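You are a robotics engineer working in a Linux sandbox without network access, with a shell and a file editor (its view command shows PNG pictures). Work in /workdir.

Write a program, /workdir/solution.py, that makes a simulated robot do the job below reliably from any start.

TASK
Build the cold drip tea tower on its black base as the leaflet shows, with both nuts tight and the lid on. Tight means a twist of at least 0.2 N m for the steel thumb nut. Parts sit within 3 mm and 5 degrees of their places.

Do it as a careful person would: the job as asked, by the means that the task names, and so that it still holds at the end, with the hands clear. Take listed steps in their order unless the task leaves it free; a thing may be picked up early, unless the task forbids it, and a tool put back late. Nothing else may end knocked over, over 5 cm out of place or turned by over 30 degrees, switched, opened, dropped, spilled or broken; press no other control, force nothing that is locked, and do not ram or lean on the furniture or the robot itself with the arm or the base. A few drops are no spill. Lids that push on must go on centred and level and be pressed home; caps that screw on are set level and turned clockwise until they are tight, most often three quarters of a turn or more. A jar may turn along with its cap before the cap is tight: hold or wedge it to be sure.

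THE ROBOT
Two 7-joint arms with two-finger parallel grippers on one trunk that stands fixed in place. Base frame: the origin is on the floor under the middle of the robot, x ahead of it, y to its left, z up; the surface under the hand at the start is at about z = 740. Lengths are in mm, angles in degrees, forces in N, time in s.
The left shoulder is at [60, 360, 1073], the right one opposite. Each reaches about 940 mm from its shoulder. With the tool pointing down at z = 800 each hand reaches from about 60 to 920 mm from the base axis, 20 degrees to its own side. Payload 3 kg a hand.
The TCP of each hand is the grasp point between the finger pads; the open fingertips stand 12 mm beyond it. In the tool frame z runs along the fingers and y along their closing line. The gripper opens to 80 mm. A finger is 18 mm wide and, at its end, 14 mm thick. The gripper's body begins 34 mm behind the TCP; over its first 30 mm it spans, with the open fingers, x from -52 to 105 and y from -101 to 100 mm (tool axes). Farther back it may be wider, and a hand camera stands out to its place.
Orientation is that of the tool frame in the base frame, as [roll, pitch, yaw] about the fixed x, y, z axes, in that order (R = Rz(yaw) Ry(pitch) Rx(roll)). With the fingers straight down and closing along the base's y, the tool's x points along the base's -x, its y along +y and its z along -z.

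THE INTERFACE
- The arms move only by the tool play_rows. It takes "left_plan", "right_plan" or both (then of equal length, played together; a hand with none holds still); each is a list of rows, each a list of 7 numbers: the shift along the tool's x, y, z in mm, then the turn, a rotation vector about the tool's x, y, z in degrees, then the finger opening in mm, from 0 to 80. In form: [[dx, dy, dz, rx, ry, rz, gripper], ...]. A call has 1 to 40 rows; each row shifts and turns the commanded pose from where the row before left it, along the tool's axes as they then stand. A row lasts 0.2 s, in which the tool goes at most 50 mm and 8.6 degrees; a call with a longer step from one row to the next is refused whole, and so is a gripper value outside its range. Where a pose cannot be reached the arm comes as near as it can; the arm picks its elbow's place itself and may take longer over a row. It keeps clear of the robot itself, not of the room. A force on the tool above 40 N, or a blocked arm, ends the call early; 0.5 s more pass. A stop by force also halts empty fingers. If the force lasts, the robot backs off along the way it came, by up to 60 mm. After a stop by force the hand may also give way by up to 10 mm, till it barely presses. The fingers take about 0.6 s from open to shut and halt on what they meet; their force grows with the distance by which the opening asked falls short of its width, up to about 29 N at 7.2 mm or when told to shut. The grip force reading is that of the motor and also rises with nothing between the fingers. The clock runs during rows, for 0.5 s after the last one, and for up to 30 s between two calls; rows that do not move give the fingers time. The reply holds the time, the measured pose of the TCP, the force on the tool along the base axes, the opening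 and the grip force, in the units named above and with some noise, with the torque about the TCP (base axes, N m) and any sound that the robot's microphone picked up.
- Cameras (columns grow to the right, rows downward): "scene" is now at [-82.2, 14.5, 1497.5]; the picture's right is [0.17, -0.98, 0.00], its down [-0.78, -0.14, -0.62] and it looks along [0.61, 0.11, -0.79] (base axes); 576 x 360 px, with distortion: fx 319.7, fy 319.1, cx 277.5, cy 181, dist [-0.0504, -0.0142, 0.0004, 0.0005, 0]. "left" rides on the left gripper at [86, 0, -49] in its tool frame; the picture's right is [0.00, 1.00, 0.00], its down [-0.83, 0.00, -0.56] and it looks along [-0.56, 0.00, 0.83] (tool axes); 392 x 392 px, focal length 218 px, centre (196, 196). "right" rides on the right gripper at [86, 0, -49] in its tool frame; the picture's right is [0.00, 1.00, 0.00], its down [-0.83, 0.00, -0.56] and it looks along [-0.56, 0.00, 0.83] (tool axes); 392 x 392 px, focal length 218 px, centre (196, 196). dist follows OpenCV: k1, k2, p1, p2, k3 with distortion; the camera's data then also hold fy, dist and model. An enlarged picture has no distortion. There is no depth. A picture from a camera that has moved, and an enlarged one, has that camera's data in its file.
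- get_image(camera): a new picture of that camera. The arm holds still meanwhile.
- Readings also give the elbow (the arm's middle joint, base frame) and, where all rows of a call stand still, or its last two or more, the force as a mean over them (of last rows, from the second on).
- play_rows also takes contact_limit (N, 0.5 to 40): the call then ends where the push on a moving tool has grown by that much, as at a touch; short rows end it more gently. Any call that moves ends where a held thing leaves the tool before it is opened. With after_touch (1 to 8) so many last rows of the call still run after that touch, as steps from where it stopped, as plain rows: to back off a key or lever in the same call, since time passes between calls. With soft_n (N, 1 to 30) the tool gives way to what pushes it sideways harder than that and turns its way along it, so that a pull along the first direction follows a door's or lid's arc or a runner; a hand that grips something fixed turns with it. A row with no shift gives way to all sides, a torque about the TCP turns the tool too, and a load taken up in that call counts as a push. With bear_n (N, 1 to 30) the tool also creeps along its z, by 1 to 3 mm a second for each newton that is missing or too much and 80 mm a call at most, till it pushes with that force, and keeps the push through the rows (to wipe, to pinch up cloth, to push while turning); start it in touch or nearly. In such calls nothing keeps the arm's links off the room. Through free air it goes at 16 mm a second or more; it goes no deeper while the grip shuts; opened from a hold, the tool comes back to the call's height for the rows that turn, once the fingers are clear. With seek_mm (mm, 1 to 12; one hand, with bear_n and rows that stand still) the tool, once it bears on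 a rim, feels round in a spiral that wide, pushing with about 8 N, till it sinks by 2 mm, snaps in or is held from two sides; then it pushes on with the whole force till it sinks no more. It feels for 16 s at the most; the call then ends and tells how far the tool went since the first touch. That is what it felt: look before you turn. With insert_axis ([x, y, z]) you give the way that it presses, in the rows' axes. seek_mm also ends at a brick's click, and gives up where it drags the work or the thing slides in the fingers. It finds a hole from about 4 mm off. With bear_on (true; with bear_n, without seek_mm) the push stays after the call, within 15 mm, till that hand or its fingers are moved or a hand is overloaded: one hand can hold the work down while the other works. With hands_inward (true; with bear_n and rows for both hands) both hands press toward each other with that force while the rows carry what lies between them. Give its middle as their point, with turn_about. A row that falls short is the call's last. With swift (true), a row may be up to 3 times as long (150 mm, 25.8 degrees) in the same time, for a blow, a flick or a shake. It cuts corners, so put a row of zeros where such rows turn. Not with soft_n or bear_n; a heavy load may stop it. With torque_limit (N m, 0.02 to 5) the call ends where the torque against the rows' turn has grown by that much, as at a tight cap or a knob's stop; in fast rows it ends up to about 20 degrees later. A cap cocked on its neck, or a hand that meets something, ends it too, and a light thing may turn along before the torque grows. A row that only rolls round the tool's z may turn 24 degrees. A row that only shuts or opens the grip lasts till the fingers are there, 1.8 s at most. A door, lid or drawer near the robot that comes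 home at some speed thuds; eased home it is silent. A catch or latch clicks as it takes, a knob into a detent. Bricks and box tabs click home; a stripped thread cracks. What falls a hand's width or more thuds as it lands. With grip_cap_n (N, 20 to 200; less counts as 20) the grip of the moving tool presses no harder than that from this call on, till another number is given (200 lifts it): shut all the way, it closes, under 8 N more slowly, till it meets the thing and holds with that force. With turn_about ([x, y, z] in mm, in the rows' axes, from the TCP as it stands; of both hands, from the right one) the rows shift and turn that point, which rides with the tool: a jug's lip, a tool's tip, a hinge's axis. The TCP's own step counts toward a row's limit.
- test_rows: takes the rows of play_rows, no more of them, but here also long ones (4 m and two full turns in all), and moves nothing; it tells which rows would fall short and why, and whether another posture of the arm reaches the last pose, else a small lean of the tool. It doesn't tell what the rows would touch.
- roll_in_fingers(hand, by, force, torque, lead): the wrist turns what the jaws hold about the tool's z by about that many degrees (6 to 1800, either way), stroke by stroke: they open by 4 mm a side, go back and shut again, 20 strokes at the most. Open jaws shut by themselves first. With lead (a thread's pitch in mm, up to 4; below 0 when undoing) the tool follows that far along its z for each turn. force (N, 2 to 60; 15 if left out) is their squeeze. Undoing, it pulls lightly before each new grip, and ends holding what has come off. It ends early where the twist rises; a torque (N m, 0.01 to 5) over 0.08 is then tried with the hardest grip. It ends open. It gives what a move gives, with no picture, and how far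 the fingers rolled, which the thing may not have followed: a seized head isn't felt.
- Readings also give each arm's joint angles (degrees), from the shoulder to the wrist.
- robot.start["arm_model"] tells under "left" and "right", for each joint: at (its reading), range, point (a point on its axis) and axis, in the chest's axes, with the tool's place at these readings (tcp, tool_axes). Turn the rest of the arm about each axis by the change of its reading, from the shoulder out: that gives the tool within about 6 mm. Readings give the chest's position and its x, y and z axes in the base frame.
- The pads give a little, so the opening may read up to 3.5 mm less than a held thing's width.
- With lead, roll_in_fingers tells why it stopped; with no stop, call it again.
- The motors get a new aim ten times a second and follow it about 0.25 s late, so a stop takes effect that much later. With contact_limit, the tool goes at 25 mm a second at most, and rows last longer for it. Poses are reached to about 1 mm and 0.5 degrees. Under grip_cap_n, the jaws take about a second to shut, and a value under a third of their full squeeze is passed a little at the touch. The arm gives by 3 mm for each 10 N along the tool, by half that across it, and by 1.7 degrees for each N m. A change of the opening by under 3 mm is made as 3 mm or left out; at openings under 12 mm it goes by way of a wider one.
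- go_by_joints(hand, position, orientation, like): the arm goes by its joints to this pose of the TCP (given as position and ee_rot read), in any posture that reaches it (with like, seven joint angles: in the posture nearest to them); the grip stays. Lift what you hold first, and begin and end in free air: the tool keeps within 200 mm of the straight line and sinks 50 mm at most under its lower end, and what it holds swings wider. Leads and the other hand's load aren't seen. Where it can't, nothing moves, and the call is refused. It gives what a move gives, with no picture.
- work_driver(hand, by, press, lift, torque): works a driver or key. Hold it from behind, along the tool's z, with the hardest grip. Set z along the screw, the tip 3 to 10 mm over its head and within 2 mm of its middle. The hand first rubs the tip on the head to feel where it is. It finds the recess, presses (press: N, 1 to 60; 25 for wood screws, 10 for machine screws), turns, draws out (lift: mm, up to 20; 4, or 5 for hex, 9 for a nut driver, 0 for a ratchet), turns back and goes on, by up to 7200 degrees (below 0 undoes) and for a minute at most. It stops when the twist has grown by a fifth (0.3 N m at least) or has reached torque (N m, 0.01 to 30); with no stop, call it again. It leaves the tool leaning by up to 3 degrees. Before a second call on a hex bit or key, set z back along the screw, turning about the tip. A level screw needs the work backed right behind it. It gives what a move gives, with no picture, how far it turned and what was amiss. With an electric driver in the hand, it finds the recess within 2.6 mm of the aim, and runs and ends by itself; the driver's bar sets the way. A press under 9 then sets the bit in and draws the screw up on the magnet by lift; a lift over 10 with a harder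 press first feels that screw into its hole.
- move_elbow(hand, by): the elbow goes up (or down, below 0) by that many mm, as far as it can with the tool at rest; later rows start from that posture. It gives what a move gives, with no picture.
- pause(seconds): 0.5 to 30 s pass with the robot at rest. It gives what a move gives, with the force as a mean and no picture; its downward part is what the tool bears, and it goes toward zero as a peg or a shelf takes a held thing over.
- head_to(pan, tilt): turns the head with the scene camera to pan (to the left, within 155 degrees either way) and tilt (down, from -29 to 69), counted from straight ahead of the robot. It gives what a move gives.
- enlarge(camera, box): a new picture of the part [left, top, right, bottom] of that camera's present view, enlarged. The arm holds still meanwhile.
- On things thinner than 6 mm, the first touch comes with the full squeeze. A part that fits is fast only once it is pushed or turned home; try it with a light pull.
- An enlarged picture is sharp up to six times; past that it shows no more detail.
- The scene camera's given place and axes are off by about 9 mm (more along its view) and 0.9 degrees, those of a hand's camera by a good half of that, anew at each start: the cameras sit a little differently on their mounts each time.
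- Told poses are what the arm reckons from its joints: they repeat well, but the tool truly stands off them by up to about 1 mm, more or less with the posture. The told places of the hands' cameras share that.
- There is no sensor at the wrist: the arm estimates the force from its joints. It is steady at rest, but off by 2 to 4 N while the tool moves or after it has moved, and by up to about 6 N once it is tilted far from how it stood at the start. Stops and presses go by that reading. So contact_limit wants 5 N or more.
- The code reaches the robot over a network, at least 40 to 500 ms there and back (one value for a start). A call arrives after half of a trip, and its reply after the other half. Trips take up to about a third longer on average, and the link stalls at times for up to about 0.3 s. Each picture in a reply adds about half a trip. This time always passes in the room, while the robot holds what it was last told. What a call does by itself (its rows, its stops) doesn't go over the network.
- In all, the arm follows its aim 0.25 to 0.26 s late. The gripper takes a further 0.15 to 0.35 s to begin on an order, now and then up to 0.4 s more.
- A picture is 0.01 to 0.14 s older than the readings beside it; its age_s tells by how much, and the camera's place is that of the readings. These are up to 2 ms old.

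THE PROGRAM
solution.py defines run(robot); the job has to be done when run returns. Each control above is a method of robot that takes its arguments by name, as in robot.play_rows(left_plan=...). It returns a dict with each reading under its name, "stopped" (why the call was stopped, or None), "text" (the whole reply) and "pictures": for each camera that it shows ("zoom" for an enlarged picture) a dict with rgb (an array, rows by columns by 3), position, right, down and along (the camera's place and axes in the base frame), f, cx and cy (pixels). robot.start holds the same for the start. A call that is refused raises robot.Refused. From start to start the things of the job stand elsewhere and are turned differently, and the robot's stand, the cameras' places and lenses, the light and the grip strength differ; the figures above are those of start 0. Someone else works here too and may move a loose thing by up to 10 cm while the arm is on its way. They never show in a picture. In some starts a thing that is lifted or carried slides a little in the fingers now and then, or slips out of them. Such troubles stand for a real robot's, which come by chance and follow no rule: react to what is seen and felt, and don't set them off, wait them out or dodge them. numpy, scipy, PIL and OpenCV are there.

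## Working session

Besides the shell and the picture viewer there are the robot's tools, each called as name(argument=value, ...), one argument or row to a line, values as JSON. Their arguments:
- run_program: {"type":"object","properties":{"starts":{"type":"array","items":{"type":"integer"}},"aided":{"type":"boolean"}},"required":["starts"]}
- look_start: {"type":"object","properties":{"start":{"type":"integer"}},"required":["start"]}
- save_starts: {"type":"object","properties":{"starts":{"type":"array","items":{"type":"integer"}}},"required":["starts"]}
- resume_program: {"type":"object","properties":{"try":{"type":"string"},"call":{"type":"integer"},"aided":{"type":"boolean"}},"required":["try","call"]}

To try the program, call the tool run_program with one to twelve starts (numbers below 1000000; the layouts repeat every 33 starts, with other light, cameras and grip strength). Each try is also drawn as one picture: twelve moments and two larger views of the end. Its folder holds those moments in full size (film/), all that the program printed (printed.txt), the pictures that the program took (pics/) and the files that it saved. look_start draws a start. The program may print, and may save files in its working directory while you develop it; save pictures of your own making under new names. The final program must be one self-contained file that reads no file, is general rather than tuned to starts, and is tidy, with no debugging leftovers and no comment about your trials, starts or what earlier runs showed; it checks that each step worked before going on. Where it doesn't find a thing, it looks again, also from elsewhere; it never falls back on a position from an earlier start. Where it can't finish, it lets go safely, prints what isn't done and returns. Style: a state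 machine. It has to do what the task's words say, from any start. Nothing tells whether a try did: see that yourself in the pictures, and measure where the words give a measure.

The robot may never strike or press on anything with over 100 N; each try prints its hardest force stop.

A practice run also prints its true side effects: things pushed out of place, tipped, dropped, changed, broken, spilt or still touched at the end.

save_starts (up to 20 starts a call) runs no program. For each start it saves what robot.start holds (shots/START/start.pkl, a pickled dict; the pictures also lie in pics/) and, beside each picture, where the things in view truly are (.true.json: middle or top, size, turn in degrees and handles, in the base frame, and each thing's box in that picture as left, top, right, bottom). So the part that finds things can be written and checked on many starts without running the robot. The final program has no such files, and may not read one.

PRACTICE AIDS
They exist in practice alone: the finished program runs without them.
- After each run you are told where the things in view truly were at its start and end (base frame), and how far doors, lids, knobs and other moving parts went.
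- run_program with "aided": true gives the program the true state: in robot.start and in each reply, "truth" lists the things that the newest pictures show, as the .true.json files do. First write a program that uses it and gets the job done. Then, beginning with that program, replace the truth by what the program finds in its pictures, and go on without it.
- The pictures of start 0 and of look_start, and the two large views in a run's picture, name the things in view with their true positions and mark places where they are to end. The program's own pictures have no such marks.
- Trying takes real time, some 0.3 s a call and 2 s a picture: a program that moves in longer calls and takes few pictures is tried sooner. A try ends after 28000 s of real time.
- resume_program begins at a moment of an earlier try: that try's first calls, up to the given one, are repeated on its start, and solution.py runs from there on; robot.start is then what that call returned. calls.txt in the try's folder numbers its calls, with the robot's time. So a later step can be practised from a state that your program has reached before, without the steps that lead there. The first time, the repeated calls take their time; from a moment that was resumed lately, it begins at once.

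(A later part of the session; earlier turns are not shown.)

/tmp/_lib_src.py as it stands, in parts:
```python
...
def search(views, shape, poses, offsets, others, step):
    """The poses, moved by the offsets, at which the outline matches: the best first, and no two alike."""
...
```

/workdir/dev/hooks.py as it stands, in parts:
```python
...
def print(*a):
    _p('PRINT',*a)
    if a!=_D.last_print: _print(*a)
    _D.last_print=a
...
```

```bash
cd /workdir; ls runs/036_start126 | head -30; grep -v "go_by_joints\|rows" runs/036_start126/log.txt | tail -90 | cut -c1-230
```

```text
calls.txt
d010_survey.pkl
d011_measure.pkl
d012_measure.pkl
d013_measure.pkl
d014_measure.pkl
d015_measure.pkl
d016_measure.pkl
d017_held.pkl
d020_survey.pkl
d021_measure.pkl
d022_measure.pkl
d023_measure.pkl
d024_held.pkl
d025_held.pkl
d026_measure.pkl
d027_measure.pkl
d028_measure.pkl
d029_held.pkl
d030_measure.pkl
d031_held.pkl
d033_measure.pkl
d034_measure.pkl
d035_measure.pkl
d036_measure.pkl
d037_measure.pkl
d038_held.pkl
d039_held.pkl
d040_measure.pkl
d041_measure.pkl
[ 808.6 c472] STATE set_down first nut cpu 147 pics 130
[ 808.6 c473]   held first nut q 0.88 foot [-0.71 -0.01 -0.51] moved [ 0.27 -0.01 -0.92] turn [-0.28 -1.23 -1.04] | truth-est [ 0.7  -0.22  0.57] yaw 100.0 tilt 179
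[ 808.6 c473]   route right 4 top 897
[ 821.2 c478]   held first nut q 0.83 foot [-0.45  0.02 -0.6 ] moved [ 0.26  0.03 -0.09] turn [0.1  0.29 0.19] | truth-est [-0.06 -0.76  0.08] yaw 7.0 tilt 107
[ 828.3 c480]   lower free 
[ 833.0 c483] STATE choose first nut cpu 153 pics 132
[ 833.0 c483]   choose first nut left RELAY w 25 tilt 45 gap 14 ease 38 [735.     7.   757.78] part lean 90
[ 833.0 c483] STATE approach first nut cpu 155 pics 132
[ 836.4 c484]   route right 5 top 1220
[ 846.5 c489]   route left 5 top 1220
[ 855.7 c495]   accept inspect first nut True q [0.61 0.59 0.55 0.53] col 0.50 [735.24 -11.56 753.23] yaw 83.63 lean 90.00 moved [ 0.24 -3.56  0.67] | truth-est [ 0.66  0.56 -1.23] yaw -1.0 tilt 90
[ 855.7 c496] STATE grasp first nut cpu 159 pics 134
[ 863.6 c498]   lower free 
[ 863.6 c499]   accept inspect first nut True q [0.69 0.69 0.55 0.53] col 0.59 [735.15 -11.86 752.94] yaw 77.10 lean 89.99 moved [-0.09 -0.3  -0.29] | truth-est [ 0.78  0.86 -0.94] yaw -1.0 tilt 90
[ 863.6 c499]   steer err [-0.42 -0.16 -0.44] [0.01 0.21 0.19]
[ 870.7 c500]   lower free 
[ 870.7 c501]   accept confirm first nut True q [0.78] col 0.82 [735.41 -11.53 752.94] yaw 76.79 lean 89.99 moved [ 0.26  0.33 -0.  ] | truth-est [ 0.5   0.53 -0.94] yaw -1.0 tilt 90
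[ 870.7 c501]   steer err [-0.02 -0.03  0.66] [-0.09  0.21  0.02]
[ 873.6 c503] STATE lift first nut cpu 162 pics 136
[ 875.6 c504] STATE set_down first nut cpu 162 pics 136
[ 875.6 c505]   held first nut q 0.74 foot [ 7.25  0.13 14.11] moved [-0.18  0.13  0.27] turn [ 0.05 -0.01  0.2 ] | truth-est [ 0.65  0.03 -0.43] yaw -1.0 tilt 90
[ 875.6 c505]   route left 3 top 988
[ 891.1 c509]   held first nut q 0.65 foot [ 7.28  0.03 14.12] moved [ 0.03 -0.1   0.  ] turn [-0.07  0.23  0.21] | truth-est [-0.22  0.29  0.4 ] yaw 39.0 tilt 16
[ 899.0 c511]   lower TOUCH 
[ 903.7 c514] STATE choose first nut cpu 167 pics 138
[ 903.7 c514]   choose first nut left direct w 25 tilt 0 gap 49 ease 49 [ 350. -105.  756.] part lean 0
[ 903.7 c514] STATE approach first nut cpu 167 pics 138
[ 904.6 c515]   route left 3 top 898
[ 908.2 c519]   accept inspect first nut True q [0.91 0.91 0.45 0.39] col 0.81 [ 351.82 -106.31  740.68] yaw 142.88 lean 0.00 moved [ 1.82 -1.31  0.68] | truth-est [ 0.18  0.31 -0.68] yaw 38.0 tilt 0
[ 908.2 c520] STATE grasp first nut cpu 170 pics 140
[ 915.6 c522]   lower free 
[ 915.6 c523]   accept inspect first nut True q [0.92 0.92 0.55 0.49] col 0.55 [ 351.91 -106.46  740.69] yaw 142.77 lean 0.00 moved [ 0.09 -0.16  0.01] | truth-est [ 0.09  0.46 -0.69] yaw 38.0 tilt 0
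[ 915.6 c523]   steer err [ 0.11 -0.06 -0.41] [-0.22  0.01 -0.1 ]
[ 922.2 c524]   lower free 
[ 922.2 c525]   accept confirm first nut True q [0.93] col 0.73 [ 352.18 -106.71  740.33] yaw 142.91 lean 0.01 moved [ 0.27 -0.24 -0.36] | truth-est [-0.18  0.71 -0.33] yaw 38.0 tilt 0
[ 922.2 c525]   steer err [-0.12  0.29 -0.67] [-0.22  0.01 -0.1 ]
[ 924.8 c527] STATE lift first nut cpu 173 pics 142
[ 927.0 c528] STATE carry first nut cpu 173 pics 142
[ 927.0 c528]   route left 3 top 1006
[ 934.1 c531]   held first nut q 0.87 foot [-0.58  0.05 17.01] moved [-0.36  0.05  0.33] turn [-0.03  0.37  0.01] | truth-est [0.51 0.74 0.12] yaw -83.0 tilt 0
[ 934.1 c531]   accept confirm base True q [0.76] col 0.43 [525.43  62.96 740.  ] yaw 172.06 lean 0.00 moved [-0.45 -0.22 -0.  ] | truth-est [-0.43  0.04  0.  ] yaw -8.0 tilt 0
[ 934.1 c531] STATE align first nut cpu 173 pics 143
[ 936.7 c533]   lower free foot 231.5 (entry 224.0 seat 210.0) off [-0.09 -0.02] lean 0.2 yaw 29.9
[ 936.7 c534]   held first nut q 0.86 foot [-0.31  0.1  16.84] moved [ 0.27  0.05 -0.17] turn [-0.03 -0.21  0.09] | truth-est [ 0.51 -0.17 -0.75] yaw -83.0 tilt 0
[ 936.7 c534]   adjust base True [525.29  63.16 740.  ] yaw 172.07 lean 0.00 moved [-0.15  0.2   0.  ] | truth-est [-0.29 -0.16  0.  ] yaw -8.0 tilt 0
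[ 938.1 c535]   steer err [0.22 0.28 0.33] [-0.01  0.28  0.15]
[ 938.1 c535] STATE insert first nut cpu 173 pics 144
[ 941.8 c536]   lower TOUCH foot 217.9 (entry 224.0 seat 210.0) off [0.27 0.12] lean 0.3 yaw 29.8
[ 941.8 c536] STATE tighten first nut cpu 173 pics 144
[ 979.0 c537]     roll_in_fingers l [588.7, 52.8, 974.5] [-179.9, 0.4, -101.0] F [-0.3, -0.4, -0.2] M [-0.03, -0.13, 0.09] w 25.3 j [-35, 80, 97, 105, -78, 94, -210] the arm has no room for the strokes ['fingers rolled: 287.0', 's
[ 979.0 c537] STATE release first nut cpu 173 pics 144
[ 987.1 c541] STATE check first nut cpu 173 pics 144
[ 987.1 c542]   accept confirm base True q [0.8] col 0.50 [526.25  62.67 740.  ] yaw 172.12 lean 0.00 moved [ 0.96 -0.49 -0.  ] | truth-est [-0.25  0.33  0.  ] yaw -8.0 tilt 0
[ 987.1 c543]   accept find_in_tower first nut True q [0.95] col 0.00 [589.72  53.94 957.47] yaw -173.44 lean 0.09 moved [ 1.04 -0.38  7.47] | truth-est [-0.71  1.07 -1.47] yaw -8.0 tilt 0
[ 987.1 c543]   in tower first nut off place [0.08 0.05 7.47] lean 0.1
[ 987.1 c543] STATE choose first nut cpu 174 pics 146
[ 987.1 c543]   choose first nut right direct w 25 tilt 0 gap 12 ease 66 [589.71  53.92 973.47] part lean 0
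[ 987.1 c543] STATE approach first nut cpu 174 pics 146
[ 988.6 c544] PRINT approach, first nut: the left arm has no free way
[ 988.6 c544] STATE recover first nut cpu 175 pics 146
[ 991.0 c546] STATE survey first nut cpu 175 pics 146
[ 991.0 c546] PRINT survey, first nut: the left arm has no free way
[ 991.0 c546] STATE recover first nut cpu 175 pics 146
[ 993.4 c548] STATE survey first nut cpu 175 pics 146
[ 993.4 c548] PRINT survey, first nut: the left arm has no free way
[ 993.4 c548] STATE recover first nut cpu 176 pics 146
[ 995.8 c550] STATE survey first nut cpu 176 pics 146
[ 995.8 c550] PRINT survey, first nut: the left arm has no free way
[ 995.8 c550] STATE recover first nut cpu 177 pics 146
[ 998.2 c552] STATE survey first nut cpu 177 pics 146
[ 998.2 c552] PRINT survey, first nut: the left arm has no free way
[ 998.2 c552] STATE recover first nut cpu 178 pics 146
[1000.6 c554] STATE survey first nut cpu 178 pics 146
[1000.6 c554] PRINT survey, first nut: the left arm has no free way
[1000.6 c554] STATE recover first nut cpu 179 pics 146
[1003.0 c556] STATE survey first nut cpu 179 pics 146
[1003.0 c556] PRINT survey, first nut: the left arm has no free way
[1003.0 c556] STATE recover first nut cpu 180 pics 146
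[1005.5 c558] STATE survey first nut cpu 180 pics 146
[1005.5 c558] PRINT survey, first nut: the left arm has no free way
[1005.5 c558] STATE recover first nut cpu 180 pics 146
[1007.9 c560] STATE survey first nut cpu 180 pics 146
[1007.9 c560] PRINT survey, first nut: the left arm has no free way
[1007.9 c560] STATE abandon first nut cpu 181 pics 146
[1007.9 c560] STATE finish first nut cpu 181 pics 146
[1010.1 c561] PRINT finish, first nut: the left arm has no free way
[1010.1 c561] STATE finish first nut cpu 182 pics 146
[1012.2 c562]   route left 4 top 1300
[1023.1 c566] PRINT Not done; these are not in the tower: first nut, second nut, blue glass, lid.
[1023.1 c566] END cpu 183 pics 146
```

```bash
cd /workdir; awk '/c528\]/,/c566\]/' runs/036_start126/log.txt | grep "go_by_joints\|rows\|roll_in" | cut -c1-330; echo; grep -h "roll_in" runs/034_start*/log.txt runs/036_start*/log.txt 2>/dev/null | cut -c1-260 | head -50
```

```text
[ 927.0 c528]     rows8 l [352.0, -106.6, 856.7] [-179.8, 0.1, -29.9] F [0.0, -0.2, -0.7] M [-0.08, -0.15, -0.12] w 23.5 j [55, 20, 3, 127, -2, 33, -150]  
[ 928.4 c529]     go_by_joints l [351.6, -107.2, 1005.4] [-179.8, 0.1, -29.9] F [-1.0, -0.7, -0.6] M [0.03, -0.18, -0.05] w 23.5 j [52, 5, 6, 123, -1, 53, -151]  
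[ 934.1 c530]     go_by_joints l [589.3, 53.9, 1005.3] [179.9, -0.1, -150.8] F [0.7, -0.5, 0.3] M [-0.09, -0.12, -0.03] w 23.5 j [32, 14, -3, 109, 1, 56, 59]  
[ 935.7 c532]     rows3 l [588.1, 53.5, 992.4] [-179.8, 0.4, -150.9] F [0.4, -0.5, 0.4] M [0.03, -0.01, -0.05] w 23.5 j [32, 15, -2, 111, 0, 54, 59]  
[ 936.7 c533]     rows2 l [588.3, 53.8, 988.5] [-179.8, 0.4, -150.9] F [-0.6, -0.5, 0.6] M [-0.01, -0.1, 0.19] w 23.5 j [32, 15, -2, 111, 0, 53, 59]  
[ 938.1 c535]     rows3 l [588.1, 53.8, 984.5] [-179.8, 0.4, -150.9] F [-0.5, 0.0, 0.6] M [0.12, -0.03, 0.13] w 23.5 j [32, 16, -2, 111, 1, 53, 59]  
[ 941.8 c536]     rows26 l [588.2, 54.0, 974.7] [179.9, -0.1, -150.9] F [-1.2, 0.0, 0.5] M [0.08, -0.11, 0.15] w 23.5 j [32, 17, -2, 111, 1, 52, 59] stopped in row 16 (left hand): TOUCH 
[ 979.0 c537]     roll_in_fingers l [588.7, 52.8, 974.5] [-179.9, 0.4, -101.0] F [-0.3, -0.4, -0.2] M [-0.03, -0.13, 0.09] w 25.3 j [-35, 80, 97, 105, -78, 94, -210] the arm has no room for the strokes ['fingers rolled: 287.0', 'strokes: 7']
[ 980.4 c538]     rows1 l [588.7, 52.8, 974.5] [-179.9, 0.4, -101.0] F [-0.4, -0.3, -0.2] M [-0.03, -0.13, 0.09] w 28.4 j [-35, 80, 97, 105, -78, 94, -210]  
[ 981.9 c539]     rows1 l [588.7, 52.8, 974.4] [-179.9, 0.4, -101.0] F [-0.4, -0.4, -0.1] M [-0.04, -0.13, 0.08] w 31.5 j [-35, 80, 97, 105, -78, 94, -210]  
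[ 983.8 c540]     rows6 l [588.4, 52.7, 1018.7] [-179.8, 0.4, -100.8] F [0.0, -0.6, 1.5] M [0.02, -0.06, -0.15] w 31.5 j [-30, 93, 111, 102, -88, 111, -209]  
[ 987.1 c541]     rows10 l [589.6, 53.1, 1019.8] [-179.4, 0.2, -31.2] F [-0.1, -0.5, 0.3] M [0.09, -0.2, 0.02] w 31.5 j [-34, 80, 102, 102, -77, 100, -140]  
[ 988.6 c544]     rows1 r [340.3, -525.0, 1220.1] [-179.8, 0.1, 179.9] F [-1.5, -1.5, 0.8] M [0.11, -0.19, -0.15] w 48.5 j [-30, -42, 0, 135, 0, 87, -30]  
[ 990.2 c545]     rows1 r [340.3, -525.0, 1220.1] [-179.8, 0.1, 179.9] F [-1.4, -1.3, 0.9] M [0.1, -0.17, -0.15] w 48.5 j [-30, -42, 0, 135, 0, 87, -30]  
[ 991.0 c546]     rows1 r [340.3, -525.0, 1220.1] [-179.8, 0.1, 179.9] F [-1.4, -1.5, 0.7] M [0.11, -0.16, -0.15] w 48.5 j [-30, -42, 0, 135, 0, 87, -30]  
[ 992.6 c547]     rows1 r [340.4, -525.0, 1220.1] [-179.8, 0.1, 179.9] F [-1.5, -1.3, 0.8] M [0.1, -0.18, -0.14] w 48.5 j [-30, -42, 0, 135, 0, 87, -30]  
[ 993.4 c548]     rows1 r [340.4, -525.0, 1220.1] [-179.8, 0.1, 179.9] F [-1.5, -1.3, 0.7] M [0.1, -0.18, -0.15] w 48.5 j [-30, -42, 0, 135, 0, 87, -30]  
[ 995.0 c549]     rows1 r [340.4, -525.0, 1220.1] [-179.8, 0.1, 179.9] F [-1.7, -1.3, 0.8] M [0.09, -0.2, -0.15] w 48.5 j [-30, -42, 0, 135, 0, 87, -30]  
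[ 995.8 c550]     rows1 r [340.3, -525.0, 1220.1] [-179.8, 0.1, 179.9] F [-1.5, -1.2, 0.8] M [0.09, -0.18, -0.14] w 48.5 j [-30, -42, 0, 135, 0, 87, -30]  
[ 997.4 c551]     rows1 r [340.4, -525.0, 1220.1] [-179.8, 0.1, 179.9] F [-1.5, -1.4, 0.7] M [0.11, -0.18, -0.14] w 48.5 j [-30, -42, 0, 135, 0, 87, -30]  
[ 998.2 c552]     rows1 r [340.3, -525.0, 1220.1] [-179.8, 0.1, 179.9] F [-1.6, -1.3, 0.8] M [0.09, -0.2, -0.14] w 48.5 j [-30, -42, 0, 135, 0, 87, -30]  
[ 999.8 c553]     rows1 r [340.4, -525.0, 1220.1] [-179.8, 0.1, 179.9] F [-1.3, -1.3, 0.8] M [0.09, -0.16, -0.14] w 48.5 j [-30, -42, 0, 135, 0, 87, -30]  
[1000.6 c554]     rows1 r [340.4, -525.0, 1220.1] [-179.8, 0.1, 179.9] F [-1.5, -1.3, 0.7] M [0.1, -0.18, -0.14] w 48.5 j [-30, -42, 0, 135, 0, 87, -30]  
[1002.2 c555]     rows1 r [340.4, -525.0, 1220.1] [-179.8, 0.1, 179.9] F [-1.3, -1.2, 0.9] M [0.08, -0.17, -0.14] w 48.5 j [-30, -42, 0, 135, 0, 87, -30]  
[1003.0 c556]     rows1 r [340.4, -525.0, 1220.1] [-179.8, 0.1, 179.9] F [-1.5, -1.5, 0.7] M [0.12, -0.18, -0.14] w 48.5 j [-30, -42, 0, 135, 0, 87, -30]  
[1004.7 c557]     rows1 r [340.3, -525.0, 1220.1] [-179.8, 0.1, 179.9] F [-1.6, -1.2, 0.8] M [0.1, -0.19, -0.15] w 48.5 j [-30, -42, 0, 135, 0, 87, -30]  
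[1005.5 c558]     rows1 r [340.3, -525.0, 1220.1] [-179.8, 0.1, 179.9] F [-1.6, -1.3, 0.8] M [0.09, -0.19, -0.15] w 48.5 j [-30, -42, 0, 135, 0, 87, -30]  
[1007.1 c559]     rows1 r [340.3, -525.0, 1220.1] [-179.8, 0.1, 179.9] F [-1.5, -1.4, 0.7] M [0.11, -0.18, -0.15] w 48.5 j [-30, -42, 0, 135, 0, 87, -30]  
[1007.9 c560]     rows1 r [340.3, -525.0, 1220.1] [-179.8, 0.1, 179.9] F [-1.5, -1.2, 0.7] M [0.09, -0.19, -0.14] w 48.5 j [-30, -42, 0, 135, 0, 87, -30]  
[1010.1 c561]     rows4 l [589.6, 53.0, 1044.7] [-179.4, 0.1, -31.2] F [-0.7, 0.0, -0.5] M [-0.12, -0.15, -0.09] w 31.5 j [-33, 78, 104, 100, -76, 102, -141]  
[1012.2 c562]     rows4 l [589.7, 53.4, 1069.7] [-179.4, 0.1, -31.2] F [-0.7, -0.3, 0.2] M [0.03, -0.1, 0.0] w 31.5 j [-32, 76, 106, 98, -74, 103, -141]  
[1016.8 c563]     go_by_joints l [492.9, 109.9, 1300.5] [-179.5, 0.1, -31.3] F [-0.5, -0.9, 1.3] M [0.02, -0.1, -0.12] w 31.5 j [28, -8, 2, 94, 0, 94, -181]  
[1019.3 c564]     go_by_joints l [474.8, 362.6, 1300.4] [-179.8, 0.0, 74.7] F [0.2, 0.7, -0.4] M [-0.06, -0.24, 0.05] w 31.5 j [1, -23, -1, 109, 0, 95, -105]  
[1021.9 c565]     go_by_joints l [344.0, 527.3, 1299.6] [-180.0, 0.0, -179.7] F [0.3, -1.2, 0.2] M [0.29, -0.07, 0.1] w 31.5 j [-29, -38, -1, 120, 0, 98, -30]  
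[1023.1 c566]     go_by_joints l [339.8, 525.0, 1220.2] [-180.0, 0.0, -179.8] F [0.9, -1.0, 0.0] M [0.18, 0.12, 0.19] w 31.5 j [-30, -42, 0, 135, 0, 87, -30]  

[ 871.7 c500]     roll_in_fingers l [419.9, -44.4, 970.2] [-179.2, 0.4, -51.7] F [0.4, -1.3, 1.2] M [0.23, -0.27, -0.04] w 37.7 j [19, 7, 30, 126, -6, 48, -179]  ['fingers rolled: 1100.0', 'strokes: 7']
[ 933.5 c501]     roll_in_fingers l [419.3, -44.0, 967.3] [-179.5, 0.0, -61.5] F [-0.7, -1.0, 0.6] M [0.02, -0.45, -0.19] w 37.7 j [13, 8, 36, 127, -7, 47, -188]  ['fingers rolled: 910.0', 'strokes: 6']
[ 967.9 c502]     roll_in_fingers l [419.7, -44.5, 966.9] [-179.9, -0.5, 4.4] F [1.4, -1.3, -0.3] M [-0.02, -0.12, -0.02] w 37.5 j [17, 8, 32, 127, -6, 47, -123] the twist at the wrist rose to the torque asked for ['fingers rolled: 142.0', 'strokes: 4']
[1084.2 c531]     roll_in_fingers l [547.8, -43.8, 970.8] [-179.8, 0.6, -55.7] F [0.6, -0.6, -0.2] M [-0.07, -0.17, 0.05] w 37.7 j [4, 26, 40, 105, -21, 57, -183]  ['fingers rolled: 990.0', 'strokes: 7']
[1146.3 c532]     roll_in_fingers l [547.9, -43.7, 967.7] [-179.1, 0.9, -76.2] F [0.6, -1.6, 0.0] M [0.08, -0.23, -0.03] w 37.7 j [-3, 30, 48, 105, -27, 58, -199]  ['fingers rolled: 920.0', 'strokes: 6']
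[1190.4 c533]     roll_in_fingers l [547.6, -44.7, 967.0] [179.9, -1.4, 69.5] F [0.9, -0.4, 1.3] M [0.06, -0.21, -0.05] w 37.5 j [17, 23, 25, 106, -14, 55, -62] the twist at the wrist rose to the torque asked for ['fingers rolled: 267.0', 'strokes: 5']
[ 736.4 c404]     roll_in_fingers l [428.5, -279.4, 972.2] [-179.3, -0.1, -81.4] F [-0.3, -0.8, -0.2] M [0.04, -0.1, 0.1] w 37.6 j [32, 48, 42, 73, -33, 70, -186]  ['fingers rolled: 1060.0', 'strokes: 7']
[ 797.8 c405]     roll_in_fingers l [428.6, -279.2, 969.6] [-179.3, -0.3, -92.0] F [0.4, -2.1, -0.8] M [0.2, 0.02, 0.11] w 37.6 j [30, 49, 46, 74, -35, 70, -195]  ['fingers rolled: 910.0', 'strokes: 6']
[ 833.4 c406]     roll_in_fingers l [428.2, -279.8, 969.2] [179.6, -0.9, 26.0] F [-0.4, 0.2, 1.0] M [-0.09, -0.06, 0.08] w 37.4 j [41, 43, 28, 74, -21, 67, -84] the twist at the wrist rose to the torque asked for ['fingers rolled: 241.0', 'strokes: 4']
[1289.8 c615]     roll_in_fingers l [384.7, -159.5, 970.7] [179.2, -0.7, -72.6] F [-0.2, -0.3, 1.0] M [0.07, 0.0, 0.08] w 37.6 j [16, 23, 45, 111, -19, 53, -182]  ['fingers rolled: 930.0', 'strokes: 6']
[1350.8 c616]     roll_in_fingers l [384.6, -159.0, 968.3] [179.3, -0.4, -103.3] F [-0.2, 0.5, 0.3] M [-0.06, -0.05, 0.02] w 37.6 j [4, 31, 60, 110, -31, 58, -205]  ['fingers rolled: 930.0', 'strokes: 6']
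[1424.0 c617]     roll_in_fingers l [384.3, -159.0, 967.9] [179.8, 0.7, -49.7] F [-0.9, 0.2, 0.0] M [-0.1, -0.07, -0.01] w 37.6 j [11, 27, 52, 110, -25, 56, -155] the twist at the wrist rose to the torque asked for ['fingers rolled: 841.0', 'strokes: 7']
[ 953.7 c435]     roll_in_fingers r [432.1, 20.1, 970.8] [-179.2, 0.4, 124.3] F [-0.2, 2.9, 0.4] M [-0.44, -0.02, -0.04] w 37.6 j [34, 5, 12, 128, -2, 48, 103]  ['fingers rolled: 1130.0', 'strokes: 7']
[1015.0 c436]     roll_in_fingers r [431.9, 20.0, 966.9] [-179.2, -0.2, 134.4] F [0.0, 1.8, 0.8] M [-0.39, 0.0, -0.05] w 37.6 j [29, 6, 16, 128, -2, 47, 92]  ['fingers rolled: 890.0', 'strokes: 6']
[1049.7 c437]     roll_in_fingers r [431.9, 20.1, 966.5] [180.0, -0.8, -160.8] F [-1.7, 3.5, 1.6] M [-0.35, -0.16, 0.01] w 37.6 j [26, 6, 20, 128, -2, 47, 28] the twist at the wrist rose to the torque asked for ['fingers rolled: 142.0', 'strokes: 4']
[1427.0 c800]     roll_in_fingers r [397.4, 85.6, 970.3] [179.7, 0.4, 137.7] F [0.2, 0.5, 3.0] M [-0.01, 0.02, 0.0] w 38.5 j [42, 9, 12, 123, -3, 48, 97]  ['fingers rolled: 1160.0', 'strokes: 7']
[1490.4 c801]     roll_in_fingers r [397.4, 85.6, 967.5] [179.9, 1.1, 136.8] F [0.2, 1.6, 3.5] M [-0.19, 0.07, 0.05] w 38.8 j [37, 9, 16, 123, -5, 48, 100]  ['fingers rolled: 900.0', 'strokes: 6']
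[1554.8 c802]     roll_in_fingers r [396.9, 85.6, 966.6] [-179.6, 0.9, 173.0] F [-0.9, -0.6, 0.7] M [0.03, -0.05, -0.08] w 37.5 j [34, 10, 20, 123, -6, 48, 64] the twist at the wrist rose to the torque asked for ['fingers rolled: 489.0', 'strokes: 7']
[1804.3 c911]     roll_in_fingers r [525.3, 85.6, 971.3] [-180.0, 0.3, 103.5] F [1.2, 0.2, 3.4] M [-0.03, 0.08, 0.0] w 39.0 j [49, 22, -6, 103, 2, 55, 119]  ['fingers rolled: 1190.0', 'strokes: 7']
[1867.8 c912]     roll_in_fingers r [525.2, 85.4, 970.0] [179.8, -0.2, 123.1] F [1.1, 0.7, 2.5] M [-0.11, 0.14, -0.07] w 39.8 j [42, 22, 2, 104, -1, 54, 101]  ['fingers rolled: 880.0', 'strokes: 6']
[1940.4 c913]     roll_in_fingers r [525.2, 85.6, 969.1] [-180.0, 0.3, 123.6] F [0.6, 0.0, 2.2] M [0.02, -0.02, -0.04] w 37.0 j [41, 22, 3, 103, -2, 54, 101]  ['fingers rolled: 900.0', 'strokes: 6']
[1967.3 c914]     roll_in_fingers r [525.6, 85.7, 968.9] [-180.0, 0.1, -137.5] F [0.2, 0.4, 2.5] M [0.03, 0.05, -0.12] w 38.8 j [28, 23, 17, 103, -8, 54, 6] the twist at the wrist rose to the torque asked for ['fingers rolled: 136.0', 'strokes: 3']
[ 979.0 c537]     roll_in_fingers l [588.7, 52.8, 974.5] [-179.9, 0.4, -101.0] F [-0.3, -0.4, -0.2] M [-0.03, -0.13, 0.09] w 25.3 j [-35, 80, 97, 105, -78, 94, -210] the arm has no room for the strokes ['fingers rolled: 287.0', 'strokes: 7']
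```

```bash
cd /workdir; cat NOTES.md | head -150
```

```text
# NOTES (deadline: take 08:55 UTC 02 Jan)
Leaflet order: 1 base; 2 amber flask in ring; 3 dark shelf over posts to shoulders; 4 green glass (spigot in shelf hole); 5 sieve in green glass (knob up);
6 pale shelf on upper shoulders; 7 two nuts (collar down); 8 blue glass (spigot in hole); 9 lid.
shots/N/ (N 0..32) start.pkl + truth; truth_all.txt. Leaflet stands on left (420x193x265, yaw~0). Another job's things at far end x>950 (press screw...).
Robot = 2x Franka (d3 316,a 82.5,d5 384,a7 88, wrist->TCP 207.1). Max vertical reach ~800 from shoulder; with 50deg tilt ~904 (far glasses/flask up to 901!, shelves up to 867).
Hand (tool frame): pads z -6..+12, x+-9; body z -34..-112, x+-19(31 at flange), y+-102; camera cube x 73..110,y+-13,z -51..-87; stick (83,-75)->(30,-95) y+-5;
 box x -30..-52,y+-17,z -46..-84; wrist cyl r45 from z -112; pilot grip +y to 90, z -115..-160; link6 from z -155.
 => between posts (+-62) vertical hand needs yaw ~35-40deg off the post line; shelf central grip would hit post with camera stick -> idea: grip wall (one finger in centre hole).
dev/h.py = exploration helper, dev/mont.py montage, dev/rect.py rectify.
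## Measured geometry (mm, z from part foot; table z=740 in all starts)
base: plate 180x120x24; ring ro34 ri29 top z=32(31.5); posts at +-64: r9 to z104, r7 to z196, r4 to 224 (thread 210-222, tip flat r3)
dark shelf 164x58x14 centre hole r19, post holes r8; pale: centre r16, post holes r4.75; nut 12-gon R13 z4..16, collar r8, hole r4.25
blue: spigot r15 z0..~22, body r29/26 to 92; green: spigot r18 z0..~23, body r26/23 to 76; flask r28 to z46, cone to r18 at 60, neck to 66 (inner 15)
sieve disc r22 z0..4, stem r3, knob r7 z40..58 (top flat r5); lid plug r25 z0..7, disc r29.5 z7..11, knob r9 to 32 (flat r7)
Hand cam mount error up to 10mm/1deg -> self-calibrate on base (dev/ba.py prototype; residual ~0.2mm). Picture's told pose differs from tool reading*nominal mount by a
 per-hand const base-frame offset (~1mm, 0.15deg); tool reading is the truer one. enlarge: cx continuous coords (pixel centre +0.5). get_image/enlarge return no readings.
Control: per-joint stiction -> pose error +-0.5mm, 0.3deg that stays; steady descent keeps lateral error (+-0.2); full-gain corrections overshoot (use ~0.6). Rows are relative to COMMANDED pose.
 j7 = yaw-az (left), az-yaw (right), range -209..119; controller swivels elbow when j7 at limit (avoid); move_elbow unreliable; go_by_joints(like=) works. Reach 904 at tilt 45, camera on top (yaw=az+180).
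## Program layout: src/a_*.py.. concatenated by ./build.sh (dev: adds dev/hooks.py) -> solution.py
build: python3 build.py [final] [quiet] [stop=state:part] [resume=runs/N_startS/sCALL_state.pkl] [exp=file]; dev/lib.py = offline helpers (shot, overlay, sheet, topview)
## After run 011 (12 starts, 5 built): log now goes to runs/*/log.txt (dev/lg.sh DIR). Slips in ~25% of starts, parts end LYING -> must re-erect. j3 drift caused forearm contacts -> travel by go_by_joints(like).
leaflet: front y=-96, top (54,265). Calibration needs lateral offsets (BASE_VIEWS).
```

```bash
cd /workdir; cat > dev/t60.py <<'E'
import glob,re
rows=[]
for f in sorted(glob.glob('/workdir/runs/0[123]*_start*/log.txt')):
    prev=None
    for l in open(f):
        m=re.search(r'(rows\d+|go_by_joints|roll_in_fingers) ([lr]) \[(.*?)\] \[(.*?)\].* j \[(.*?)\](.*)',l)
        if not m: continue
        j=[int(x) for x in m.group(5).split(',')]
        if m.group(1)=='roll_in_fingers':
            r=re.search(r"rolled: ([\d.]+).*strokes: (\d+)",l)
            rows.append((m.group(2),prev[0] if prev else '',prev[1] if prev else None,j,r.groups() if r else None,m.group(6)[:40],f.split('/')[-2],m.group(4)))
        prev=(m.group(1),j)
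for side in 'lr':
    for r in sorted([r for r in rows if r[0]==side and r[1]!='roll_in_fingers' and r[2]],key=lambda r:r[2][6]): print(r[0],r[2],'->',r[3],r[4],r[6],r[5][:20])
print(len(rows))
import numpy as np
print(sorted(abs(r[3][2]) for r in rows)[-30:])
E
python3 dev/t60.py | cut -c1-170
```

```text
l [57, 17, 1, 111, -1, 52, -163] -> [16, 23, 45, 111, -19, 53, -182] ('930.0', '6') 036_start119   ['fingers rolled: 
l [30, 24, 2, 99, -1, 56, -141] -> [0, 30, 37, 99, -21, 58, -179] ('950.0', '6') 021_start65   ['fingers rolled: 
l [20, 24, 0, 100, 0, 56, -126] -> [-7, 28, 31, 99, -18, 58, -185] ('970.0', '6') 020_start58   ['fingers rolled: 
l [37, 19, 3, 108, -2, 52, -126] -> [3, 24, 40, 109, -18, 54, -186] ('970.0', '6') 026_start79   ['fingers rolled: 
l [37, 6, -7, 127, 1, 48, -122] -> [13, 6, 18, 127, -3, 48, -179] ('960.0', '6') 021_start59   ['fingers rolled: 
l [14, -2, 6, 136, 0, 45, -119] -> [13, -1, 7, 136, 1, 46, -190] ('970.0', '6') 021_start66   ['fingers rolled: 
l [42, 11, -3, 120, 0, 49, -118] -> [11, 13, 29, 120, -7, 50, -183] ('970.0', '6') 017_start42   ['fingers rolled: 
l [32, 6, 9, 127, -1, 47, -115] -> [14, 7, 27, 127, -5, 47, -183] ('970.0', '6') 021_start63   ['fingers rolled: 
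l [38, 20, 1, 106, 0, 54, -111] -> [4, 26, 40, 105, -20, 56, -179] ('980.0', '6') 020_start52   ['fingers rolled: 
l [38, 6, 10, 126, -2, 48, -107] -> [18, 7, 31, 126, -4, 48, -186] ('980.0', '6') 020_start52   ['fingers rolled: 
l [39, 20, 1, 106, 0, 54, -105] -> [4, 26, 40, 105, -21, 57, -183] ('990.0', '7') 036_start118   ['fingers rolled: 
l [38, 38, 3, 78, -2, 64, -94] -> [15, 44, 37, 78, -28, 68, -182] ('1000.0', '7') 020_start57   ['fingers rolled: 
l [52, 25, -3, 98, 1, 57, -92] -> [9, 36, 50, 97, -31, 62, -202] ('1030.0', '7') 020_start57   ['fingers rolled: 
l [25, -2, -4, 136, 0, 46, -87] -> [16, -2, 5, 137, 0, 45, -187] ('1000.0', '7') 017_start43   ['fingers rolled: 
l [52, 25, -2, 98, 1, 57, -87] -> [13, 33, 44, 97, -27, 60, -181] ('1010.0', '7') 033_start90   ['fingers rolled: 
l [39, 13, -1, 117, 0, 50, -81] -> [7, 16, 33, 117, -11, 51, -184] ('1010.0', '7') 033_start95   ['fingers rolled: 
l [32, 2, 3, 132, 0, 46, -78] -> [18, 2, 18, 132, -2, 46, -188] ('1010.0', '7') 021_start61   ['fingers rolled: 
l [38, 21, 2, 106, 0, 53, -51] -> [5, 26, 39, 106, -19, 55, -198] ('339.0', '6') 020_start52  the twist at the wr
l [31, 3, -5, 130, 0, 47, -41] -> [12, 4, 14, 130, 0, 47, -181] ('1040.0', '7') 033_start95   ['fingers rolled: 
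l [58, 40, 3, 74, -2, 66, -39] -> [32, 48, 43, 72, -32, 71, -186] ('1060.0', '7') 020_start53   ['fingers rolled: 
l [59, 40, 2, 74, -2, 67, -39] -> [32, 48, 42, 73, -33, 70, -186] ('1060.0', '7') 036_start119   ['fingers rolled: 
l [28, 14, 1, 115, -1, 51, -32] -> [-2, 17, 32, 115, -12, 51, -185] ('1060.0', '7') 021_start68   ['fingers rolled: 
l [19, 6, 7, 126, -1, 48, -11] -> [4, 7, 22, 126, -3, 47, -191] ('1080.0', '7') 020_start58   ['fingers rolled: 
l [33, 5, -4, 128, 0, 48, -1] -> [10, 6, 20, 127, -4, 48, -188] ('1090.0', '7') 017_start44   ['fingers rolled: 
l [36, 6, -6, 127, 1, 47, 3] -> [10, 6, 21, 127, -3, 47, -184] ('1090.0', '7') 026_start92   ['fingers rolled: 
l [37, 27, 0, 96, 0, 57, 10] -> [-2, 36, 46, 95, -28, 61, -204] ('1130.0', '7') 017_start45   ['fingers rolled: 
l [50, 6, -1, 126, 1, 49, 16] -> [19, 7, 30, 126, -6, 48, -179] ('1100.0', '7') 036_start118   ['fingers rolled: 
l [41, 37, 0, 79, 0, 64, 27] -> [11, 45, 42, 78, -31, 68, -189] ('1130.0', '7') 026_start90   ['fingers rolled: 
l [41, 37, 0, 78, 0, 64, 32] -> [12, 46, 42, 77, -31, 69, -193] ('1140.0', '7') 033_start90   ['fingers rolled: 
l [28, -20, 0, 156, 0, 44, 33] -> [72, -27, -46, 155, -26, 48, -209] ('1160.0', '7') 021_start70   ['fingers rolled: 
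l [51, 25, -1, 98, 0, 57, 34] -> [8, 36, 50, 97, -30, 61, -198] ('1150.0', '7') 026_start90   ['fingers rolled: 
l [35, -8, 1, 143, 0, 45, 48] -> [36, -7, 0, 144, 1, 43, -193] ('1140.0', '7') 021_start64   ['fingers rolled: 
l [36, -7, 4, 143, 0, 44, 56] -> [37, -7, 3, 143, 0, 44, -195] ('1150.0', '7') 020_start47   ['fingers rolled: 
l [32, 17, -2, 111, 1, 52, 59] -> [-35, 80, 97, 105, -78, 94, -210] ('287.0', '7') 036_start126  the arm has no room
l [52, -4, -4, 139, 0, 45, 73] -> [37, -4, 12, 139, 0, 45, -187] ('1160.0', '7') 017_start42   ['fingers rolled: 
l [53, 3, -6, 130, 0, 46, 85] -> [24, 3, 23, 131, -2, 46, -185] ('1170.0', '7') 021_start69   ['fingers rolled: 
r [33, 30, 4, 91, -2, 59, -170] -> [46, 30, -12, 92, 7, 58, 115] ('1190.0', '7') 021_start67   ['fingers rolled: 
r [33, 32, 4, 87, -2, 61, -169] -> [47, 33, -13, 87, 8, 60, 115] ('1190.0', '7') 024_start84   ['fingers rolled: 
r [35, 32, 2, 87, -2, 60, -169] -> [47, 33, -13, 86, 8, 62, 116] ('1190.0', '7') 035_start117   ['fingers rolled: 
r [30, 20, 4, 106, -3, 49, -168] -> [67, 26, -37, 105, 19, 52, 119] ('1200.0', '7') 021_start63   ['fingers rolled: 
r [32, 12, 2, 118, -1, 50, -167] -> [33, 12, 1, 118, 0, 50, 103] ('1170.0', '7') 035_start112   ['fingers rolled: 
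r [38, 25, 4, 99, -2, 56, -166] -> [49, 25, -9, 99, 3, 57, 118] ('1190.0', '7') 020_start55   ['fingers rolled: 
r [50, 8, 3, 123, -1, 48, -164] -> [42, 9, 12, 123, -3, 48, 97] ('1160.0', '7') 036_start125   ['fingers rolled: 
r [41, 22, 3, 103, -2, 55, -162] -> [49, 22, -6, 103, 2, 55, 119] ('1190.0', '7') 036_start125   ['fingers rolled: 
r [35, 27, 3, 96, -2, 57, -159] -> [47, 27, -10, 96, 5, 56, 117] ('1180.0', '7') 021_start60   ['fingers rolled: 
r [48, 13, 1, 117, -1, 50, -156] -> [45, 13, 5, 117, -2, 50, 106] ('1160.0', '7') 020_start49   ['fingers rolled: 
r [38, 22, 2, 104, -2, 54, -156] -> [77, 28, -42, 103, 22, 58, 119] ('1190.0', '7') 021_start64   ['fingers rolled: 
r [46, 11, 3, 120, -1, 50, -154] -> [42, 11, 8, 120, -3, 49, 108] ('1160.0', '7') 020_start55   ['fingers rolled: 
r [48, 8, 5, 123, -1, 49, -145] -> [42, 9, 12, 122, -3, 49, 106] ('1150.0', '7') 026_start92   ['fingers rolled: 
r [39, 23, 2, 102, -1, 55, -135] -> [48, 24, -7, 102, 3, 55, 118] ('1160.0', '7') 020_start56   ['fingers rolled: 
r [51, 4, -6, 129, 0, 46, -129] -> [34, 5, 12, 128, -2, 48, 103] ('1130.0', '7') 036_start122   ['fingers rolled: 
r [38, 14, 3, 116, -1, 50, -124] -> [39, 14, 2, 115, 0, 51, 106] ('1130.0', '7') 020_start50   ['fingers rolled: 
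r [45, 25, 3, 99, -1, 56, -118] -> [52, 24, -5, 100, 3, 55, 118] ('1140.0', '7') 026_start72   ['fingers rolled: 
r [36, -10, 0, 146, 0, 44, -116] -> [11, -11, 25, 146, 7, 44, 99] ('1120.0', '7') 020_start48   ['fingers rolled: 
r [41, 28, 0, 94, -1, 59, -113] -> [49, 29, -10, 93, 5, 60, 119] ('1140.0', '7') 020_start49   ['fingers rolled: 
r [51, 8, 3, 123, -1, 49, -111] -> [42, 9, 13, 123, -2, 49, 100] ('1110.0', '7') 026_start72   ['fingers rolled: 
r [36, -10, -1, 146, 0, 44, -111] -> [11, -11, 26, 146, 5, 44, 96] ('1110.0', '7') 035_start114   ['fingers rolled: 
r [59, 26, 3, 97, -1, 57, -99] -> [62, 26, 0, 98, 0, 56, 111] ('1110.0', '7') 016_start40   ['fingers rolled: 
r [43, 14, 5, 116, -1, 51, -99] -> [42, 14, 6, 116, -2, 51, 101] ('1100.0', '7') 021_start60   ['fingers rolled: 
r [56, 20, 2, 107, -1, 54, -99] -> [92, 25, -38, 106, 19, 55, 119] ('1130.0', '7') 021_start66   ['fingers rolled: 
r [44, 16, 1, 111, -1, 52, -94] -> [43, 17, 1, 112, 0, 51, 106] ('1100.0', '7') 035_start117   ['fingers rolled: 
r [30, 18, 0, 110, 0, 53, -91] -> [35, 18, -5, 110, 1, 52, 108] ('1100.0', '7') 021_start68   ['fingers rolled: 
r [41, 0, 4, 133, 0, 46, -90] -> [27, 0, 18, 134, 0, 45, 90] ('1080.0', '7') 026_start79   ['fingers rolled: 
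r [42, 16, 1, 111, 0, 52, -87] -> [42, 17, 2, 112, 0, 52, 103] ('1090.0', '7') 021_start65   ['fingers rolled: 
r [45, 26, 2, 97, -1, 57, -76] -> [51, 26, -5, 97, 3, 57, 119] ('1100.0', '7') 021_start70   ['fingers rolled: 
r [37, 13, 1, 117, 0, 50, -75] -> [36, 13, 2, 118, -1, 49, 106] ('1080.0', '7') 021_start62   ['fingers rolled: 
r [52, 28, 2, 94, -1, 58, -72] -> [76, 31, -26, 93, 15, 60, 119] ('1100.0', '7') 021_start61   ['fingers rolled: 
r [44, 28, 2, 94, -1, 58, -67] -> [51, 28, -6, 95, 3, 57, 119] ('1090.0', '7') 021_start62   ['fingers rolled: 
r [43, 20, -1, 106, 0, 54, -53] -> [44, 20, -2, 106, 1, 54, 107] ('1060.0', '7') 017_start45   ['fingers rolled: 
r [54, 31, 0, 89, 0, 60, -41] -> [57, 31, -3, 90, 2, 58, 109] ('1050.0', '7') 017_start44   ['fingers rolled: 
r [44, 14, 3, 116, -1, 50, -41] -> [32, 15, 16, 116, -5, 50, -86] ('176.0', '5') 021_start60  the twist at the wr
r [37, 27, 1, 96, -1, 57, -26] -> [54, 29, -19, 96, 10, 58, 114] ('129.0', '3') 021_start60  the twist at the wr
r [50, 4, -4, 129, 0, 47, -6] -> [33, 5, 13, 129, -2, 46, 96] ('1000.0', '7') 026_start89   ['fingers rolled: 
r [36, 16, 1, 112, 0, 53, -1] -> [34, 15, 2, 114, 0, 51, 100] ('1000.0', '7') 021_start69   ['fingers rolled: 
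r [34, -10, 1, 146, 0, 44, 6] -> [13, -11, 23, 146, 6, 44, 93] ('990.0', '7') 026_start81   ['fingers rolled: 
r [42, 13, 3, 117, -2, 49, 18] -> [38, 14, 6, 117, -3, 48, 98] ('980.0', '6') 014_start34   ['fingers rolled: 
r [49, 8, 4, 123, 0, 48, 23] -> [40, 9, 14, 123, -2, 48, 104] ('980.0', '6') 021_start59   ['fingers rolled: 
r [31, -21, 0, 156, 0, 44, 24] -> [-21, -33, 55, 155, 35, 51, 119] ('1020.0', '7') 020_start53   ['fingers rolled: 
r [38, 17, 1, 111, 0, 52, 24] -> [38, 18, 2, 110, 0, 52, 104] ('980.0', '6') 035_start113   ['fingers rolled: 
r [38, 17, 1, 111, 0, 52, 25] -> [38, 17, 2, 112, 0, 50, 104] ('980.0', '6') 020_start47   ['fingers rolled: 
r [53, 13, -2, 117, 1, 50, 31] -> [43, 13, 8, 117, -3, 50, 104] ('970.0', '6') 017_start43   ['fingers rolled: 
r [27, 7, 1, 124, -1, 48, 45] -> [23, 8, 6, 124, -2, 49, 96] ('950.0', '6') 020_start48   ['fingers rolled: 
r [42, 23, -2, 101, 0, 56, 45] -> [42, 24, -1, 101, 1, 56, 105] ('960.0', '6') 026_start89   ['fingers rolled: 
r [42, 4, 4, 128, 0, 47, 51] -> [31, 5, 14, 128, -2, 48, 92] ('940.0', '6') 020_start56   ['fingers rolled: 
r [33, 7, -4, 124, 0, 48, 56] -> [25, 8, 4, 124, -1, 49, 98] ('940.0', '6') 026_start81   ['fingers rolled: 
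r [52, -4, -5, 139, 0, 45, 60] -> [28, -3, 19, 138, 2, 45, 99] ('940.0', '6') 020_start50   ['fingers rolled: 
r [41, 14, 3, 116, -1, 51, 77] -> [37, 14, 8, 115, -2, 51, 98] ('920.0', '6') 021_start67   ['fingers rolled: 
259
[44, 44, 45, 46, 46, 46, 46, 46, 46, 46, 47, 48, 49, 49, 49, 49, 50, 50, 51, 51, 51, 52, 52, 53, 55, 56, 60, 67, 72, 97]
```

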